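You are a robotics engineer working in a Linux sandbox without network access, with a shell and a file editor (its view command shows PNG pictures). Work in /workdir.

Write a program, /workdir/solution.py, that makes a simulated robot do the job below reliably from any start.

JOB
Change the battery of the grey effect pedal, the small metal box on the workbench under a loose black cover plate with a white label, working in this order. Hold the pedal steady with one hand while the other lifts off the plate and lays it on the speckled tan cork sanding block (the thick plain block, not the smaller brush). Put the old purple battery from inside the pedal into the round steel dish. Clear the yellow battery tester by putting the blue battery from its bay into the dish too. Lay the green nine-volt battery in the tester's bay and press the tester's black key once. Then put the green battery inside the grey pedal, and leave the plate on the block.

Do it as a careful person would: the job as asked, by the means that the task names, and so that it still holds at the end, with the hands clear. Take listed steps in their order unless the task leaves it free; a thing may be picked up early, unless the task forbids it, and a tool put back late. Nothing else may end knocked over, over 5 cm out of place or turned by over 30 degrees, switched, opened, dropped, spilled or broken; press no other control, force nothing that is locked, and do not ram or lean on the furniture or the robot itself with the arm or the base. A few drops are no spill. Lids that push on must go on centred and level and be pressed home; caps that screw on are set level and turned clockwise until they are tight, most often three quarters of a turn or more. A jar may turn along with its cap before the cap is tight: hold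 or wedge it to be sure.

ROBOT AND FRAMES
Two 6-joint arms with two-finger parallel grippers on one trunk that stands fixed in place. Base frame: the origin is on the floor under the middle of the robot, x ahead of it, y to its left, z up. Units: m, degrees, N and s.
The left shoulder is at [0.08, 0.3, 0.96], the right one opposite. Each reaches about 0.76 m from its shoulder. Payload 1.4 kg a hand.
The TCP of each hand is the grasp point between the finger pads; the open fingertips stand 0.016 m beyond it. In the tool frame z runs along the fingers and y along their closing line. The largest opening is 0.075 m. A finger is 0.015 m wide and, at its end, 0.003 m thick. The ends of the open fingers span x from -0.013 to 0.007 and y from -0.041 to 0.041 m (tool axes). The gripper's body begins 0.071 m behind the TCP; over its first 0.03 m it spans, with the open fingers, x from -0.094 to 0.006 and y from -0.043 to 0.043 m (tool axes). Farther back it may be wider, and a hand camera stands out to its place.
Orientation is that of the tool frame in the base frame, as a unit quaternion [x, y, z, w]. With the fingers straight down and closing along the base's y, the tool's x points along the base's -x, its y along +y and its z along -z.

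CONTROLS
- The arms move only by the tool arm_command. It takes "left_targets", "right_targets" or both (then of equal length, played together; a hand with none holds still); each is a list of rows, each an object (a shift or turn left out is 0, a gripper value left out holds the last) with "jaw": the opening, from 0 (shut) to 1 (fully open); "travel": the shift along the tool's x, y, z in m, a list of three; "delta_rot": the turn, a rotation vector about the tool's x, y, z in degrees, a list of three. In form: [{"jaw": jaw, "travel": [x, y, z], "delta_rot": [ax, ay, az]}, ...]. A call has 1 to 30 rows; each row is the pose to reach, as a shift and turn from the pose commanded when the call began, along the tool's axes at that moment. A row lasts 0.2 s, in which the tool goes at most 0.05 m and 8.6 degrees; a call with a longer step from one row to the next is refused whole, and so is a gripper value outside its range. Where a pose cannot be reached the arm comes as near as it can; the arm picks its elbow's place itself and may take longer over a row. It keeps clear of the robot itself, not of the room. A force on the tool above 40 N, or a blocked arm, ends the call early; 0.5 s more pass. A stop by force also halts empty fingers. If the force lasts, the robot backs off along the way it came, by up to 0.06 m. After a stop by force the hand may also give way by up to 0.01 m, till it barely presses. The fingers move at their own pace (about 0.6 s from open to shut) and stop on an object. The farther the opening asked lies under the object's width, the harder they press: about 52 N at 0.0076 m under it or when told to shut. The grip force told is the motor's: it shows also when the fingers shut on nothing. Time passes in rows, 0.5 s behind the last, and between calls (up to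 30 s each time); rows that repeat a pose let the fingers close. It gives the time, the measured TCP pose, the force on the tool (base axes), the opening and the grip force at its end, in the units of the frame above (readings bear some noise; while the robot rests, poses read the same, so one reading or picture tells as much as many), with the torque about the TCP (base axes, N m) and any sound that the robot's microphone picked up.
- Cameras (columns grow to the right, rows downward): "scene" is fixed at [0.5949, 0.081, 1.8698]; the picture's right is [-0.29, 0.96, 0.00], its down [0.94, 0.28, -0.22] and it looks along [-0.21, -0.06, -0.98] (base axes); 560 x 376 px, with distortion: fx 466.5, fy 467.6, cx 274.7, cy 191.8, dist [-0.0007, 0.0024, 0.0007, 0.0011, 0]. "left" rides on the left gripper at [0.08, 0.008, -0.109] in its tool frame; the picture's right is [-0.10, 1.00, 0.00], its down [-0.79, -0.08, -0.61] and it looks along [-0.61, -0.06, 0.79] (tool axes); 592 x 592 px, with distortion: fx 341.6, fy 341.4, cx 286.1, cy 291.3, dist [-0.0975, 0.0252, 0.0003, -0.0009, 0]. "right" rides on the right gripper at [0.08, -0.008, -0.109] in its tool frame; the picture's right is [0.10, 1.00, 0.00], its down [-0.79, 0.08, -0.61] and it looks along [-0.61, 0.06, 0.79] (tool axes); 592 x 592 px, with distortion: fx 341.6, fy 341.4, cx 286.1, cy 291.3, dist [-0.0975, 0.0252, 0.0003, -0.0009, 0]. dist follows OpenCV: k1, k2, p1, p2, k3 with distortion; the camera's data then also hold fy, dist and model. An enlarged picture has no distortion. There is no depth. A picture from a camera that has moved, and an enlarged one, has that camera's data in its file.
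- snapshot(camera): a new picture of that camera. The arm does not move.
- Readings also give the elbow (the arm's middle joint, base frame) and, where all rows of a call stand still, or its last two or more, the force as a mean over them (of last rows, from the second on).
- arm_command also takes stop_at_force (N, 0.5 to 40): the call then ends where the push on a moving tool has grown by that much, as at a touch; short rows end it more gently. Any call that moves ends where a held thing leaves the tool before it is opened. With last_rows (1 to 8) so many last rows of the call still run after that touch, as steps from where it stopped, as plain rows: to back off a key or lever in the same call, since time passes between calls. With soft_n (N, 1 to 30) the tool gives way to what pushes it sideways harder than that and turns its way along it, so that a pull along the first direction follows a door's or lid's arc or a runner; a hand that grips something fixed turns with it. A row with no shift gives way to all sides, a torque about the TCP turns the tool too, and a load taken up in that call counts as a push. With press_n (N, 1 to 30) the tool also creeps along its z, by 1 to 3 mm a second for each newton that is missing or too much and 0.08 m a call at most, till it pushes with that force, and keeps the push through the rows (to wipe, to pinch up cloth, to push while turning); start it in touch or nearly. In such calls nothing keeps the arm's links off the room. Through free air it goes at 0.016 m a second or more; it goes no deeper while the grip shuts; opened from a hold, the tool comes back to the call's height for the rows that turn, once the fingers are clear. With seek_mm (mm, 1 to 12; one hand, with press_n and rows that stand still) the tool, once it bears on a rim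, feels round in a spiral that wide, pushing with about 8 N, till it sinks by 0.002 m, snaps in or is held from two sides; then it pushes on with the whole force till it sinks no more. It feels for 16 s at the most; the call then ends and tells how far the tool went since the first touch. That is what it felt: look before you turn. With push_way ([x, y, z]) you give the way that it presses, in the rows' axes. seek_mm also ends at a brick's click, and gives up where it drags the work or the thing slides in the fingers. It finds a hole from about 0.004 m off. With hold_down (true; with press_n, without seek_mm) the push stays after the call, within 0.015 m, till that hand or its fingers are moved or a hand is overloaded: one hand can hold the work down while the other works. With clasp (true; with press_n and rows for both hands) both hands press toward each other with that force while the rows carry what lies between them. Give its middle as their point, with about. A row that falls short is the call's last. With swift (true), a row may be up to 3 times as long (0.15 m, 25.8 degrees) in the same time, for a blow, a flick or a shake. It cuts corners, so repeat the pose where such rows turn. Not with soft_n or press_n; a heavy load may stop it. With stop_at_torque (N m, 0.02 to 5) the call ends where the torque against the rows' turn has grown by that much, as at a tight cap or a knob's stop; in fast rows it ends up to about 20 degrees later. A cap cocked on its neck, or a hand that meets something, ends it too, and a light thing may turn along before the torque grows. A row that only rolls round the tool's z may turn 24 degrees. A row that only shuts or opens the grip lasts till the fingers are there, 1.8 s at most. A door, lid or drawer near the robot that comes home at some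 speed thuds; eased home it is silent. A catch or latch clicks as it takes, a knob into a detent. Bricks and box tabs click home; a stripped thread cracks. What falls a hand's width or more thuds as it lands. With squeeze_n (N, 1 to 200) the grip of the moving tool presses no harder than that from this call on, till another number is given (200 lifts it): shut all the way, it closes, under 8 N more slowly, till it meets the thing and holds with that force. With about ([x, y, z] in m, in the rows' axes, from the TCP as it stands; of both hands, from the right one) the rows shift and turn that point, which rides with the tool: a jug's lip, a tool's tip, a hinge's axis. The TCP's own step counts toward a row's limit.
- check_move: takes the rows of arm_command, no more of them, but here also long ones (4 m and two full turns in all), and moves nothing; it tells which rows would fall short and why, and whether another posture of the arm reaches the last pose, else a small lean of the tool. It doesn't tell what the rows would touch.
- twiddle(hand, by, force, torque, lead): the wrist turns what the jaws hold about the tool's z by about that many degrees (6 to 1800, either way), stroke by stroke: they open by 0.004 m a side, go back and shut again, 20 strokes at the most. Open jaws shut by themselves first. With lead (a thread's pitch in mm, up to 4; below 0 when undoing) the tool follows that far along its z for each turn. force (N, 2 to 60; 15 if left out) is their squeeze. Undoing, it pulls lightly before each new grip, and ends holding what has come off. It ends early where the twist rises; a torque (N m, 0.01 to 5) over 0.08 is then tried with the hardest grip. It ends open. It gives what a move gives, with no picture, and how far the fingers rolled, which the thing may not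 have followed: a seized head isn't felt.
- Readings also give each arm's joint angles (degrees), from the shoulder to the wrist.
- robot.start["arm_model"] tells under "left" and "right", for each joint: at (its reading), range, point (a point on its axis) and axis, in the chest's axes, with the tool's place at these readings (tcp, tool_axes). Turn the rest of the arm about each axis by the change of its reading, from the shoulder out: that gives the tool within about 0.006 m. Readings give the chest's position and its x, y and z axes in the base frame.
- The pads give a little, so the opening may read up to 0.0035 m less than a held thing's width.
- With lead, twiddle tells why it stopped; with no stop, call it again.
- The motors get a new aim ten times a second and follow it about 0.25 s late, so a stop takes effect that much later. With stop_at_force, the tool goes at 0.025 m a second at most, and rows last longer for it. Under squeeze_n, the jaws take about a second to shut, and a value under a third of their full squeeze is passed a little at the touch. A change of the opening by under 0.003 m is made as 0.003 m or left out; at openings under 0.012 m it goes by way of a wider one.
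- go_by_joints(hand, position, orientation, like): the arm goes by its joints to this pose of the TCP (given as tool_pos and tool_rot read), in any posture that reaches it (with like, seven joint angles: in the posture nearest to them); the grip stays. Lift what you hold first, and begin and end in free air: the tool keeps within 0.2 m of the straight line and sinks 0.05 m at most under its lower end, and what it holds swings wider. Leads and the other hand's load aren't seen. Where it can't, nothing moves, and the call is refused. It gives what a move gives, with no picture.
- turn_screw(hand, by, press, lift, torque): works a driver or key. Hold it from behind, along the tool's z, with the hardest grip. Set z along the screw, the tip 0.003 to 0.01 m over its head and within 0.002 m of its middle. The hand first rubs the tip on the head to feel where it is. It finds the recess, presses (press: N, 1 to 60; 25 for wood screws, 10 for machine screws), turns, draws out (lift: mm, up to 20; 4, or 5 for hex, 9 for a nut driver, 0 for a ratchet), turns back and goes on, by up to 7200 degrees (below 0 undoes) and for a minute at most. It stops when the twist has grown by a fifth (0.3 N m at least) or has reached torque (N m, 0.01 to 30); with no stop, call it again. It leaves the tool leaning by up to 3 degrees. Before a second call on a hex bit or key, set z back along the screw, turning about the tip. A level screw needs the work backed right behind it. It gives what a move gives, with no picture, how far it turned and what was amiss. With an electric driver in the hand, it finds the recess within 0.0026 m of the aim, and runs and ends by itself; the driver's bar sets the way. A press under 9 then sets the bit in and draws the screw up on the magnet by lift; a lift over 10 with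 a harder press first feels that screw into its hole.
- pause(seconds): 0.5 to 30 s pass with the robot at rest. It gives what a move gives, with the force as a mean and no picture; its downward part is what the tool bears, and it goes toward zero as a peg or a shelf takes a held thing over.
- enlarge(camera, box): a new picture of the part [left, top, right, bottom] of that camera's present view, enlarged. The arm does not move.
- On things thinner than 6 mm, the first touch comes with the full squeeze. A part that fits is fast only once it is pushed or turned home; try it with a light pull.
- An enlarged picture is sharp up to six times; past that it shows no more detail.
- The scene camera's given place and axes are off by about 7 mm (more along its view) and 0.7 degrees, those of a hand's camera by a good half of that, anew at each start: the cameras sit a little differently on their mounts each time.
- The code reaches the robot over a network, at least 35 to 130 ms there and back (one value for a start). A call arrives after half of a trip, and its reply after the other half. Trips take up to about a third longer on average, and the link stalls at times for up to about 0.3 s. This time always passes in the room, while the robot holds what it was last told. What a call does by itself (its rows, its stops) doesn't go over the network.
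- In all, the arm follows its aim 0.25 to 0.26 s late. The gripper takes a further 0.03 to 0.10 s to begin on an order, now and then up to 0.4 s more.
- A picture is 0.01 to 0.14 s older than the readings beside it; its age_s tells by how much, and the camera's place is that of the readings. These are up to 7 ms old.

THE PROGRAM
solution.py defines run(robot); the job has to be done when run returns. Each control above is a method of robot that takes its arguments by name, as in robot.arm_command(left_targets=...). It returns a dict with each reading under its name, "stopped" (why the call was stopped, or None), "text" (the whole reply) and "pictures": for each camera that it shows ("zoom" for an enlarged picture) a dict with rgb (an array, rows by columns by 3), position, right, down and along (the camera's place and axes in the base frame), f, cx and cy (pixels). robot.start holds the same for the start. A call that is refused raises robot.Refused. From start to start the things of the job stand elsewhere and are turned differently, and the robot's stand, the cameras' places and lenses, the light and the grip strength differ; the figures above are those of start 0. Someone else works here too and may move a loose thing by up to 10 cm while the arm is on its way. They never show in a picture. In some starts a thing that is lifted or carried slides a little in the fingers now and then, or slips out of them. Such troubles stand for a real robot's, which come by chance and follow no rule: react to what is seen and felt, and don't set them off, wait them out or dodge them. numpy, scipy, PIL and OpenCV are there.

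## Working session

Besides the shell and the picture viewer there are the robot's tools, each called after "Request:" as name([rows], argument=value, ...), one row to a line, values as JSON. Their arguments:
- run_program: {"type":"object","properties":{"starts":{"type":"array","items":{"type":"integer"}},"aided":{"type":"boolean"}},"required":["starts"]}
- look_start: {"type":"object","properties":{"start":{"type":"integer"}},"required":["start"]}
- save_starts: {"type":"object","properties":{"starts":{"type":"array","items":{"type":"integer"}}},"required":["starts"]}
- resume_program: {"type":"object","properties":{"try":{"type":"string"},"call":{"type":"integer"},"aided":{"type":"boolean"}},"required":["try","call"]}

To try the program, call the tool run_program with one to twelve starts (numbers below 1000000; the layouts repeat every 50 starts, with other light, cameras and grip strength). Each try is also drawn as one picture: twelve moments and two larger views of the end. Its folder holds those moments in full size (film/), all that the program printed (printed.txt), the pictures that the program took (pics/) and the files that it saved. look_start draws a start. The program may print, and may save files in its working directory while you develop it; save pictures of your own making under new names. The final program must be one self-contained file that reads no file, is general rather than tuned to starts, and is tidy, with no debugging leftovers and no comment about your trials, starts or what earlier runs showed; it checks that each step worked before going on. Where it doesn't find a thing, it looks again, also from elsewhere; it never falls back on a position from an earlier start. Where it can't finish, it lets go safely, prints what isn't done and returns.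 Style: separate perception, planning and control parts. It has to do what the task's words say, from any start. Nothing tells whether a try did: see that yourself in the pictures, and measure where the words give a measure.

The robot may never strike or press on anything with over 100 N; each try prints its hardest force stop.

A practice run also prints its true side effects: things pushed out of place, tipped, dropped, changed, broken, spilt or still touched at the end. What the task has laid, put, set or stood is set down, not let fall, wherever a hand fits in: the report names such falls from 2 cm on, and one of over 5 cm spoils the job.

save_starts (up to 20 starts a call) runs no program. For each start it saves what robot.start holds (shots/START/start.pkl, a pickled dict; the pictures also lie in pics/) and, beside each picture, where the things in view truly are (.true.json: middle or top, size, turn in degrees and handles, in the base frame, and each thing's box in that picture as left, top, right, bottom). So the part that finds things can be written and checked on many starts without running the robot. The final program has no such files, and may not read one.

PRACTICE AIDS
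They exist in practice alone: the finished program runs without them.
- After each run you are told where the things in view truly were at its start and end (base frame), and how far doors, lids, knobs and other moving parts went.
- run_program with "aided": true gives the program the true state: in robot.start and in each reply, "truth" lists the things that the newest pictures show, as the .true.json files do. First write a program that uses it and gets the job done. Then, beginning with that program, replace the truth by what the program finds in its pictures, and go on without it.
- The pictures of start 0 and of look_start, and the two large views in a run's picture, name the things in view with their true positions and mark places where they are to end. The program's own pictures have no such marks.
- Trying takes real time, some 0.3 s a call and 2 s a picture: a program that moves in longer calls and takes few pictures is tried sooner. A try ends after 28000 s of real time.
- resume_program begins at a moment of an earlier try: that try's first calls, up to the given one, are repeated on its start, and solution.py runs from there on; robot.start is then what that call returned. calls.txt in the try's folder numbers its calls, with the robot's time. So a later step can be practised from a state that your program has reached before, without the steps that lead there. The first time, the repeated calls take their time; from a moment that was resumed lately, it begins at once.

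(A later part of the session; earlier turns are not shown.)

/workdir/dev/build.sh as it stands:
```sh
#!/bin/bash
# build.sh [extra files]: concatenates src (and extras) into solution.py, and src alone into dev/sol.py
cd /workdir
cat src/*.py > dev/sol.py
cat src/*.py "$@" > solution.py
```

```bash
cd /workdir && dev/build.sh dev/dbg.py dev/inject3.py && cat dev/inject3.py && cp -r src dev/src_041 && (OMP_NUM_THREADS=1 QUIET=1 timeout 560 python3 dev/t83.py /workdir/dev/sol.py 0 2 > /tmp/a0.txt 2>&1 & OMP_NUM_THREADS=1 QUIET=1 timeout 560 python3 dev/t83.py /workdir/dev/sol.py 1 2 > /tmp/a1.txt 2>&1; wait); cat /tmp/a0.txt /tmp/a1.txt | cut -c1-200
```

```text
# ---- practice only: let batteries fall at a random point of their first carry, to try the recovery
_travel0=Crew._travel; _dropped=[]
def _travel1(self,hand,q):
    t=hand.load
    if t is not None and t.shape.colour and t.name not in _dropped:
        _dropped.append(t.name); rng=np.random.default_rng(int(hand.robot.start['pictures']['scene']['rgb'].sum())+len(_dropped))
        if rng.uniform()<0.67:
            way=self.planner.route(hand,q,self.screens(hand)); f=rng.uniform(0,1)
            hand.follow([way[0],way[1],way[1]+f*(way[2]-way[1])],0.11)
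            hand.drive.jaws(min(0.075,hand.drive.opening+0.012)); hand.drive.jaws(0.0); print('INJECTED DROP',t.name,'at %.2f'%f)
            hand.follow([hand.drive.q+np.eye(6)[1]*-0.3],0.05)
    _travel0(self,hand,q)
Crew._travel=_travel1
037_start127 144 gre true  0 z888 q0.99 m0.62 t 2 | q0.98 m0.77 t 2 | q0.99 m0.77 t 2 err 0.3 yaw -0 
037_start127 217 gre true 58 z918 q0.61 m1.09 t90 | q0.94 m0.08 t57 | q0.94 m0.15 t58 err 5.7 yaw 1 
037_start128 136 gre true  0 z902 q0.98 m0.02 t 3 | q0.83 m0.06 t 2 | q0.98 m0.17 t 2 err 1.9 yaw -1 
037_start132 167 gre true 90 z907 q0.89 m0.65 t16 | q0.95 m0.41 t90 | q0.99 m0.21 t90 err 3.1 yaw -1 
037_start132 293 gre true 12 z907 q0.88 m0.14 t13 | q0.88 m0.13 t13 | q0.99 m0.19 t13 err 4.5 yaw -1 
037_start137 215 gre true 45 z922 q0.79 m0.68 t82 | q0.68 m0.72 t82 | q0.69 m0.09 t46 err 4.1 yaw 3 
037_start150 217 gre true  0 z904 q0.91 m0.17 t 3 | q0.95 m0.21 t 1 | q0.91 m0.44 t 2 err 6.7 yaw -1 BAD
037_start151 173 gre true 90 z893 q0.99 m0.55 t90 | q0.99 m0.64 t90 | q0.99 m0.81 t90 err 6.1 yaw -2 BAD
037_start152 181 gre true  0 z904 q0.98 m0.02 t 1 | q0.82 m0.12 t 2 | q0.97 m0.10 t 2 err 1.3 yaw 0 
037_start154 82 pur true  0 z904 q0.97 m0.16 t 0 | q0.79 m0.12 t 0 | q0.94 m0.14 t 0 err 1.3 yaw -1 
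037_start154 260 gre true  0 z904 q0.64 m0.09 t 0 | q0.93 m0.09 t 0 | q0.63 m0.08 t 0 err 3.8 yaw -0 
037_start155 204 gre true  0 z909 q0.95 m0.09 t 2 | q0.96 m0.30 t 2 | q0.96 m0.28 t 2 err 0.6 yaw -0 
037_start156 230 gre true 90 z909 q0.82 m0.02 t90 | q0.92 m0.37 t78 | q0.64 m0.48 t78 err 5.0 yaw -1 BAD
037_start157 236 gre true 90 z914 q0.81 m0.96 t 0 | q0.86 m0.03 t87 | q0.97 m0.20 t87 err 1.1 yaw -0 
038_start139 109 blu true  7 z910 q0.92 m0.58 t 0 | q0.96 m0.36 t 0 | q0.94 m0.35 t 5 err 1.6 yaw -1 
039_start132 188 gre true  0 z914 q0.93 m0.25 t 0 | q0.98 m0.32 t 0 | q0.97 m0.40 t 1 err 4.6 yaw -2 
039_start150 185 gre true 90 z893 q0.95 m0.39 t90 | q0.97 m1.00 t90 | q0.99 m0.91 t90 err 3.8 yaw 1 
039_start153 154 gre true  0 z888 q0.97 m0.12 t 0 | q0.98 m0.43 t 0 | q0.99 m0.46 t 1 err 1.2 yaw -0 
039_start169 158 gre true  0 z902 q0.99 m0.09 t 0 | q0.74 m0.08 t 0 | q0.98 m0.11 t 0 err 1.2 yaw 0 
039_start170 136 gre true 22 z911 q0.91 m0.42 t 0 | q0.96 m0.86 t17 | q0.97 m0.67 t17 err 2.6 yaw 1 
039_start170 222 gre true 90 z909 q0.98 m0.12 t90 | q0.86 m0.08 t90 | q0.99 m0.08 t90 err 2.4 yaw 0 
039_start171 223 gre true  7 z907 q0.91 m0.06 t 0 | q0.90 m0.07 t 0 | q0.93 m0.18 t 2 err 3.7 yaw 5 
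039_start172 146 gre true  0 z888 q1.00 m0.69 t 0 | q0.81 m0.73 t 0 | q0.97 m0.62 t 2 err 2.2 yaw 1 
039_start173 157 gre true 21 z907 q0.93 m0.21 t 0 | q0.95 m0.09 t18 | q0.84 m0.26 t19 err 1.3 yaw -1 
039_start174 144 gre true 90 z911 q0.85 m0.57 t24 | q0.52 m0.77 t24 | q0.85 m0.38 t89 err 4.1 yaw -1 
039_start175 156 gre true 19 z910 q0.80 m0.26 t20 | q0.53 m0.63 t20 | q0.81 m0.51 t20 err 4.9 yaw 3 
039_start175 229 gre true  0 z904 q0.78 m0.04 t 0 | q0.78 m0.08 t 0 | q0.79 m0.07 t 0 err 0.5 yaw -1 
039_start176 158 gre true  0 z888 q0.99 m0.82 t 0 | q0.99 m0.97 t 0 | q0.65 m0.85 t 1 err 4.1 yaw -1 
039_start177 147 gre true 21 z907 q0.90 m0.23 t 0 | q0.96 m0.16 t19 | q0.94 m0.14 t20 err 1.0 yaw 2 
039_start177 226 gre true 90 z909 q0.80 m0.84 t 0 | q0.92 m0.03 t88 | q0.99 m0.10 t88 err 1.1 yaw 0 
040_start178 157 blu true  0 z888 q0.88 m1.53 t 0 | q0.99 m1.52 t 0 | q0.88 m1.53 t 0 err 3.3 yaw -0 
040_start179 94 pur true 90 z893 q0.98 m0.38 t90 | q0.97 m0.37 t90 | q0.78 m0.47 t90 err 3.8 yaw -0 
040_start179 181 gre true  0 z888 q0.90 m0.71 t 1 | q0.99 m0.87 t 1 | q0.95 m0.72 t 1 err 1.4 yaw 0 
040_start180 129 blu true 90 z893 q0.99 m0.45 t90 | q0.99 m0.39 t90 | q0.99 m0.46 t90 err 2.3 yaw 1 
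040_start181 110 blu true 90 z893 q0.99 m0.22 t90 | q0.94 m0.69 t90 | q0.99 m0.60 t90 err 1.7 yaw 0 
040_start181 175 gre true  0 z888 q0.98 m0.65 t 0 | q0.92 m0.78 t 0 | q0.98 m0.70 t 0 err 1.0 yaw 1 
040_start182 142 blu true  0 z888 q0.99 m0.56 t 0 | q0.96 m0.59 t 0 | q0.85 m1.11 t 0 err 0.9 yaw -0 
040_start182 222 gre true  0 z888 q0.91 m0.27 t 0 | q0.94 m0.47 t 0 | q1.00 m0.52 t 0 err 1.0 yaw -1 
040_start183 120 pur true  0 z888 q0.77 m2.57 t 0 | q0.77 m2.47 t 0 | q0.86 m2.49 t 0 err 3.7 yaw 0 
037_start127 164 gre true 18 z910 q0.97 m0.33 t13 | q0.83 m0.30 t12 | q0.80 m0.26 t14 err 1.9 yaw 4 
037_start127 234 gre true  0 z904 q0.97 m0.09 t 0 | q0.81 m0.10 t 0 | q0.96 m0.09 t 0 err 3.2 yaw 0 
037_start128 193 gre true  0 z904 unseen err 3.2 yaw -53 
037_start132 210 gre true  0 z888 q0.84 m0.77 t 0 | q0.95 m0.95 t 0 | q0.99 m0.70 t 0 err 2.7 yaw -0 
037_start137 156 gre true 20 z911 q0.91 m0.93 t15 | q0.64 m0.82 t16 | q0.91 m0.78 t16 err 2.4 yaw 4 
037_start150 167 gre true  0 z888 q0.99 m0.41 t 0 | q0.88 m0.47 t 0 | q0.98 m0.59 t 1 err 5.1 yaw 0 
037_start150 236 gre true  0 z904 q0.95 m0.14 t 2 | q0.93 m0.15 t 2 | q0.86 m0.37 t 2 err 6.0 yaw 0 BAD
037_start152 132 gre true  0 z914 q0.97 m0.63 t 7 | q0.92 m0.80 t 4 | q0.89 m0.61 t 2 err 1.4 yaw 2 
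037_start153 182 gre true  0 z914 unseen err 1.4 yaw 44 
037_start154 195 gre true  0 z914 q0.97 m0.22 t 0 | q0.99 m0.13 t 0 | q0.98 m0.18 t 0 err 3.1 yaw -1 
037_start155 155 gre true 12 z907 q0.98 m0.17 t13 | q0.98 m0.32 t13 | q0.97 m0.22 t13 err 1.9 yaw 0 
037_start156 166 gre true 21 z907 q0.96 m0.15 t15 | q0.95 m0.25 t17 | q0.95 m0.25 t18 err 1.9 yaw -1 
037_start157 162 gre true 90 z893 q0.93 m0.45 t90 | q0.80 m0.91 t90 | q0.96 m0.87 t89 err 0.8 yaw -0 
037_start157 253 gre true 90 z914 q0.81 m0.68 t27 | q0.46 m0.09 t90 | q0.95 m0.25 t88 err 0.5 yaw 0 
038_start160 113 blu true  0 z902 q0.98 m0.05 t 1 | q0.98 m0.16 t 1 | q1.00 m0.15 t 0 err 1.3 yaw 1 
039_start132 271 gre true 90 z914 q0.66 m0.62 t90 | q0.87 m0.21 t90 | q0.71 m0.35 t90 err 1.0 yaw -1 
039_start150 262 gre true  0 z904 q0.91 m0.03 t 2 | q0.92 m0.04 t 1 | q0.97 m0.66 t 1 err 5.1 yaw -0 
039_start153 209 gre true  0 z904 q0.82 m0.05 t 0 | q0.85 m0.05 t 0 | q0.86 m0.05 t 0 err 1.3 yaw -0 
039_start169 205 gre true  0 z904 q0.66 m0.12 t 0 | q0.74 m0.10 t 0 | q0.84 m0.16 t 3 err 3.9 yaw -1 
039_start170 147 gre true 22 z911 q0.96 m0.28 t27 | q0.94 m0.40 t25 | q0.96 m0.41 t26 err 6.8 yaw -0 BAD
039_start171 167 gre true  0 z902 q0.99 m0.07 t 2 | q0.72 m0.09 t 3 | q0.95 m0.20 t 2 err 3.2 yaw -2 
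039_start172 135 gre true  0 z888 q0.95 m0.59 t 0 | q0.99 m0.71 t 0 | q0.97 m0.59 t 2 err 1.6 yaw 1 
039_start172 278 gre true  0 z909 q0.84 m0.30 t11 | q0.82 m0.66 t12 | q0.85 m0.53 t11 err 5.1 yaw 1 
039_start173 209 gre true  8 z908 q0.87 m0.03 t 0 | q0.86 m0.04 t 0 | q0.70 m0.18 t 2 err 5.0 yaw 2 
039_start174 226 gre true 51 z911 q0.84 m2.29 t39 | q0.53 m3.04 t39 | q0.85 m2.77 t39 err 19.0 yaw -1 BAD
039_start175 176 gre true 16 z908 q0.97 m0.16 t15 | q0.78 m0.32 t15 | q0.97 m0.17 t15 err 3.4 yaw 0 
039_start176 147 gre true  0 z888 q0.98 m0.80 t 0 | q0.98 m0.94 t 0 | q0.70 m0.77 t 1 err 1.3 yaw -1 
039_start176 267 gre true 90 z914 q0.93 m0.15 t90 | q0.32 m0.70 t90 | q0.93 m0.56 t89 err 5.5 yaw -0 
039_start177 206 gre true  0 z902 q0.98 m0.09 t 1 | q0.78 m0.10 t 1 | q0.94 m0.08 t 1 err 1.1 yaw 0 
040_start178 99 pur true  0 z888 q0.90 m1.01 t 0 | q0.89 m0.95 t 0 | q0.69 m0.87 t 0 err 2.6 yaw -1 
040_start178 230 gre true  0 z888 q1.00 m0.20 t 0 | q0.89 m0.56 t 0 | q1.00 m0.49 t 0 err 1.1 yaw -1 
040_start179 134 blu true 90 z907 q0.99 m0.08 t90 | q0.99 m0.37 t90 | q0.99 m0.32 t90 err 1.3 yaw 1 
040_start180 118 blu true 90 z893 q0.90 m0.83 t90 | q0.99 m0.76 t90 | q0.95 m0.71 t89 err 2.4 yaw 2 
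040_start180 172 gre true  0 z888 q0.99 m0.73 t 2 | q0.99 m0.56 t 1 | q0.81 m0.65 t 1 err 3.1 yaw 1 
040_start181 122 blu true 90 z893 q0.99 m0.27 t90 | q0.94 m0.63 t90 | q1.00 m0.55 t90 err 0.5 yaw -1 
040_start182 94 pur true  0 z888 q0.91 m0.33 t 5 | q0.81 m0.35 t 5 | q0.04 m1.82 t 5 err 7.2 yaw -0 BAD
040_start182 168 blu true  0 z888 q0.99 m0.62 t 1 | q1.00 m0.59 t 1 | q0.74 m0.67 t 1 err 0.9 yaw -0 
040_start183 86 pur true 90 z893 q0.77 m1.70 t 2 | q0.79 m1.76 t 1 | q0.78 m0.62 t87 err 4.9 yaw -2 
040_start184 105 pur true 90 z893 q0.87 m0.45 t86 | q0.67 m1.57 t88 | q0.90 m1.30 t89 err 3.9 yaw -1 
040_start184 209 gre true  0 z888 q0.99 m0.64 t 2 | q0.99 m0.94 t 1 | q0.98 m0.91 t 3 err 1.3 yaw -2 
040_start185 164 blu true  0 z888 q0.95 m1.14 t 8 | q0.95 m1.27 t 7 | q0.93 m1.25 t 5 err 1.3 yaw -1 
```

```bash
cd /workdir && cat /tmp/a0.txt | tail -8; grep -n "class Outlines" -A95 src/32_search.py
```

```text
040_start179 94 pur true 90 z893 q0.98 m0.38 t90 | q0.97 m0.37 t90 | q0.78 m0.47 t90 err 3.8 yaw -0 
040_start179 181 gre true  0 z888 q0.90 m0.71 t 1 | q0.99 m0.87 t 1 | q0.95 m0.72 t 1 err 1.4 yaw 0 
040_start180 129 blu true 90 z893 q0.99 m0.45 t90 | q0.99 m0.39 t90 | q0.99 m0.46 t90 err 2.3 yaw 1 
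040_start181 110 blu true 90 z893 q0.99 m0.22 t90 | q0.94 m0.69 t90 | q0.99 m0.60 t90 err 1.7 yaw 0 
040_start181 175 gre true  0 z888 q0.98 m0.65 t 0 | q0.92 m0.78 t 0 | q0.98 m0.70 t 0 err 1.0 yaw 1 
040_start182 142 blu true  0 z888 q0.99 m0.56 t 0 | q0.96 m0.59 t 0 | q0.85 m1.11 t 0 err 0.9 yaw -0 
040_start182 222 gre true  0 z888 q0.91 m0.27 t 0 | q0.94 m0.47 t 0 | q1.00 m0.52 t 0 err 1.0 yaw -1 
040_start183 120 pur true  0 z888 q0.77 m2.57 t 0 | q0.77 m2.47 t 0 | q0.86 m2.49 t 0 err 3.7 yaw 0 
80:class Outlines:
81-    """Planes that graze a fallen battery's patch of colour, gathered from several pictures.
82-
83-    In a single picture, a battery that leans can pass for one in quite another attitude.
84-    """
85-
86-    BODY, HALF, ROUNDING = -1.55 * MM * X, np.array([21.2, 11.7, 7.4]) * MM, 1.5 * MM
87-    SIDES = 24
88-
89-    def __init__(self, battery):
90-        self.battery, self.planes = battery, np.zeros((0, 5))
91-
92-    def judge(self, view, camera, before, others, quality=0.0):
93-        """Add a picture's planes, and mend a belief that they contradict.
94-
95-        Tells whether the picture has a patch near `before`, the pose believed until it was taken.
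96-        That pose stands if the picture's edges matched it with a high `quality`.
97-        """
98-        battery, rays = self.battery, self._rim(view, camera, before.p)
99-        if rays is None:
100-            return False
101-        axis = unit(rays.mean(0))
102-        across = unit(np.cross(axis, camera.R[:, 0]))
103-        ways = np.array([turn(axis, angle) @ across for angle in range(0, 360, 360 // self.SIDES)])
104-        rays = rays / (rays @ axis)[:, None]
105-        rays = rays[(rays @ ways.T).argmax(0)]
106-        normals = unit(ways - np.outer((rays * ways).sum(1), axis))
107-        beside = camera.p + rays * ((before.p - camera.p) @ axis + 10 * MM) + normals * 2.5 * MM
108-        clear = in_sight(view, camera, beside, others)
109-        self.planes = np.vstack([self.planes, np.c_[normals, normals @ camera.p, clear]])
110-        if len(self.planes) > self.SIDES:
111-            confirmed = quality > 0.9 and np.less(battery.pose.gap(before), (5 * MM, 10)).all()
112-            best = battery.pose if confirmed else self._best(before.p)
113-            if (self._misfit(battery.pose) > self._misfit(best) + 0.8
114-                    and best.gap(before)[0] < 0.018):
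115-                alike = [best @ twin @ Pose(R=turn(X, side))
116-                         for twin in battery.shape.twins for side in (0, 180)]
117-                battery.pose = min(alike, key=lambda pose: pose.gap(before)[1])
118-            battery.doubt = spread(1.5 * MM, 2, MM, 2)
119-        return True
120-
121-    def _rim(self, view, camera, point):
122-        """The lines of sight round the patch that is near a point, or None."""
123-        colour = tint(cv2.GaussianBlur(view.rgb, (0, 0), 1.0), self.battery.shape.colour)
124-        mask = cv2.morphologyEx(np.uint8((colour > 0.9) & ~view.covered), cv2.MORPH_OPEN,
125-                                np.ones((5, 5)))
126-        scale = view.focal[0] / np.linalg.norm(point - camera.p)
127-        rims = [rim for rim in cv2.findContours(mask, cv2.RETR_EXTERNAL, cv2.CHAIN_APPROX_NONE)[0]
128-                if cv2.contourArea(rim) > (0.012 * scale) ** 2]
129-        gaps = [np.linalg.norm(rim.mean((0, 1)) - view.project(point, camera)) for rim in rims]
130-        if min(gaps, default=np.inf) > 0.04 * scale:
131-            return None
132-        flat = cv2.undistortPoints((rims[np.argmin(gaps)] - view.centre) / view.focal,
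133-                                   np.eye(3), np.array(view.dist))[:, 0]
134-        return np.c_[flat, np.ones(len(flat))] @ camera.R.T
135-
136-    def _beyond(self, poses):
137-        """How far (mm) the battery reaches past each plane, and the slack allowed for that.
138-
139-        It is free to reach past a plane where something hides the rest of it. Against a warm
140-        backdrop a blurred rim loses its hue, so a patch may be a little too small all round.
141-        """
142-        normals, offsets, clear = self.planes[:, :3], self.planes[:, 3], self.planes[:, 4]
143-        reach = np.abs(normals @ poses.R) @ self.HALF + self.ROUNDING
144-        beyond = ((poses.p + poses.R @ self.BODY) @ normals.T + reach - offsets) / MM
145-        shown = clear.reshape(-1, self.SIDES)
146-        rims = np.clip(beyond, -1, 3).reshape(*beyond.shape[:-1], *shown.shape)
147-        shrinkage = np.clip((rims * shown).sum(-1) / (shown.sum(-1) + 2), 0, 2)
148-        beyond = beyond - shrinkage.repeat(self.SIDES, -1)
149-        return np.where(clear, beyond, np.minimum(beyond, 0)), np.where(beyond > 0, 1.0, 2.0)
150-
151-    def _misfit(self, poses):
152-        beyond, slack = self._beyond(poses)
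153-        return (slack * np.log1p((beyond / slack) ** 2)).mean(-1)
154-
155-    def _best(self, point):
156-        """Slide many attitudes into place, and go on with small turns of those that fit best."""
157-        random, normals = np.random.default_rng(0), self.planes[:, :3]
158-        poses = Pose(np.tile(point, (3000, 1)), Rotation.random(3000, 0).as_matrix())
159-        for angle in (5, 3, 2, 1, 0.5):
160-            for leeway in (1 + angle, 1 + angle, 1, 1, 1):
161-                beyond, slack = self._beyond(poses)
162-                pulls = normals.T * ((beyond != 0) / (1 + (beyond / slack / leeway) ** 2))[:, None]
163-                stiffness = pulls @ normals + 0.01 * np.eye(3)
164-                step = np.linalg.solve(stiffness, pulls @ beyond[..., None])[..., 0]
165-                poses = poses.shifted(-step * MM)
166-            best = poses[np.argsort(self._misfit(poses))[:100].repeat(10)]
167-            turns = Rotation.from_rotvec(random.normal(0, angle, (1000, 3)), degrees=True)
168-            poses = Pose(best.p, turns.as_matrix() @ best.R)
169-        return best[0]
170-
171-
```

```bash
cd /workdir && sed -i 's/and best.gap(before)\[0\] < 0.018):/and best.gap(before)[0] < 0.025):/' src/32_search.py && dev/build.sh dev/dbg.py dev/inject3.py
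```

```text
(no output)
```

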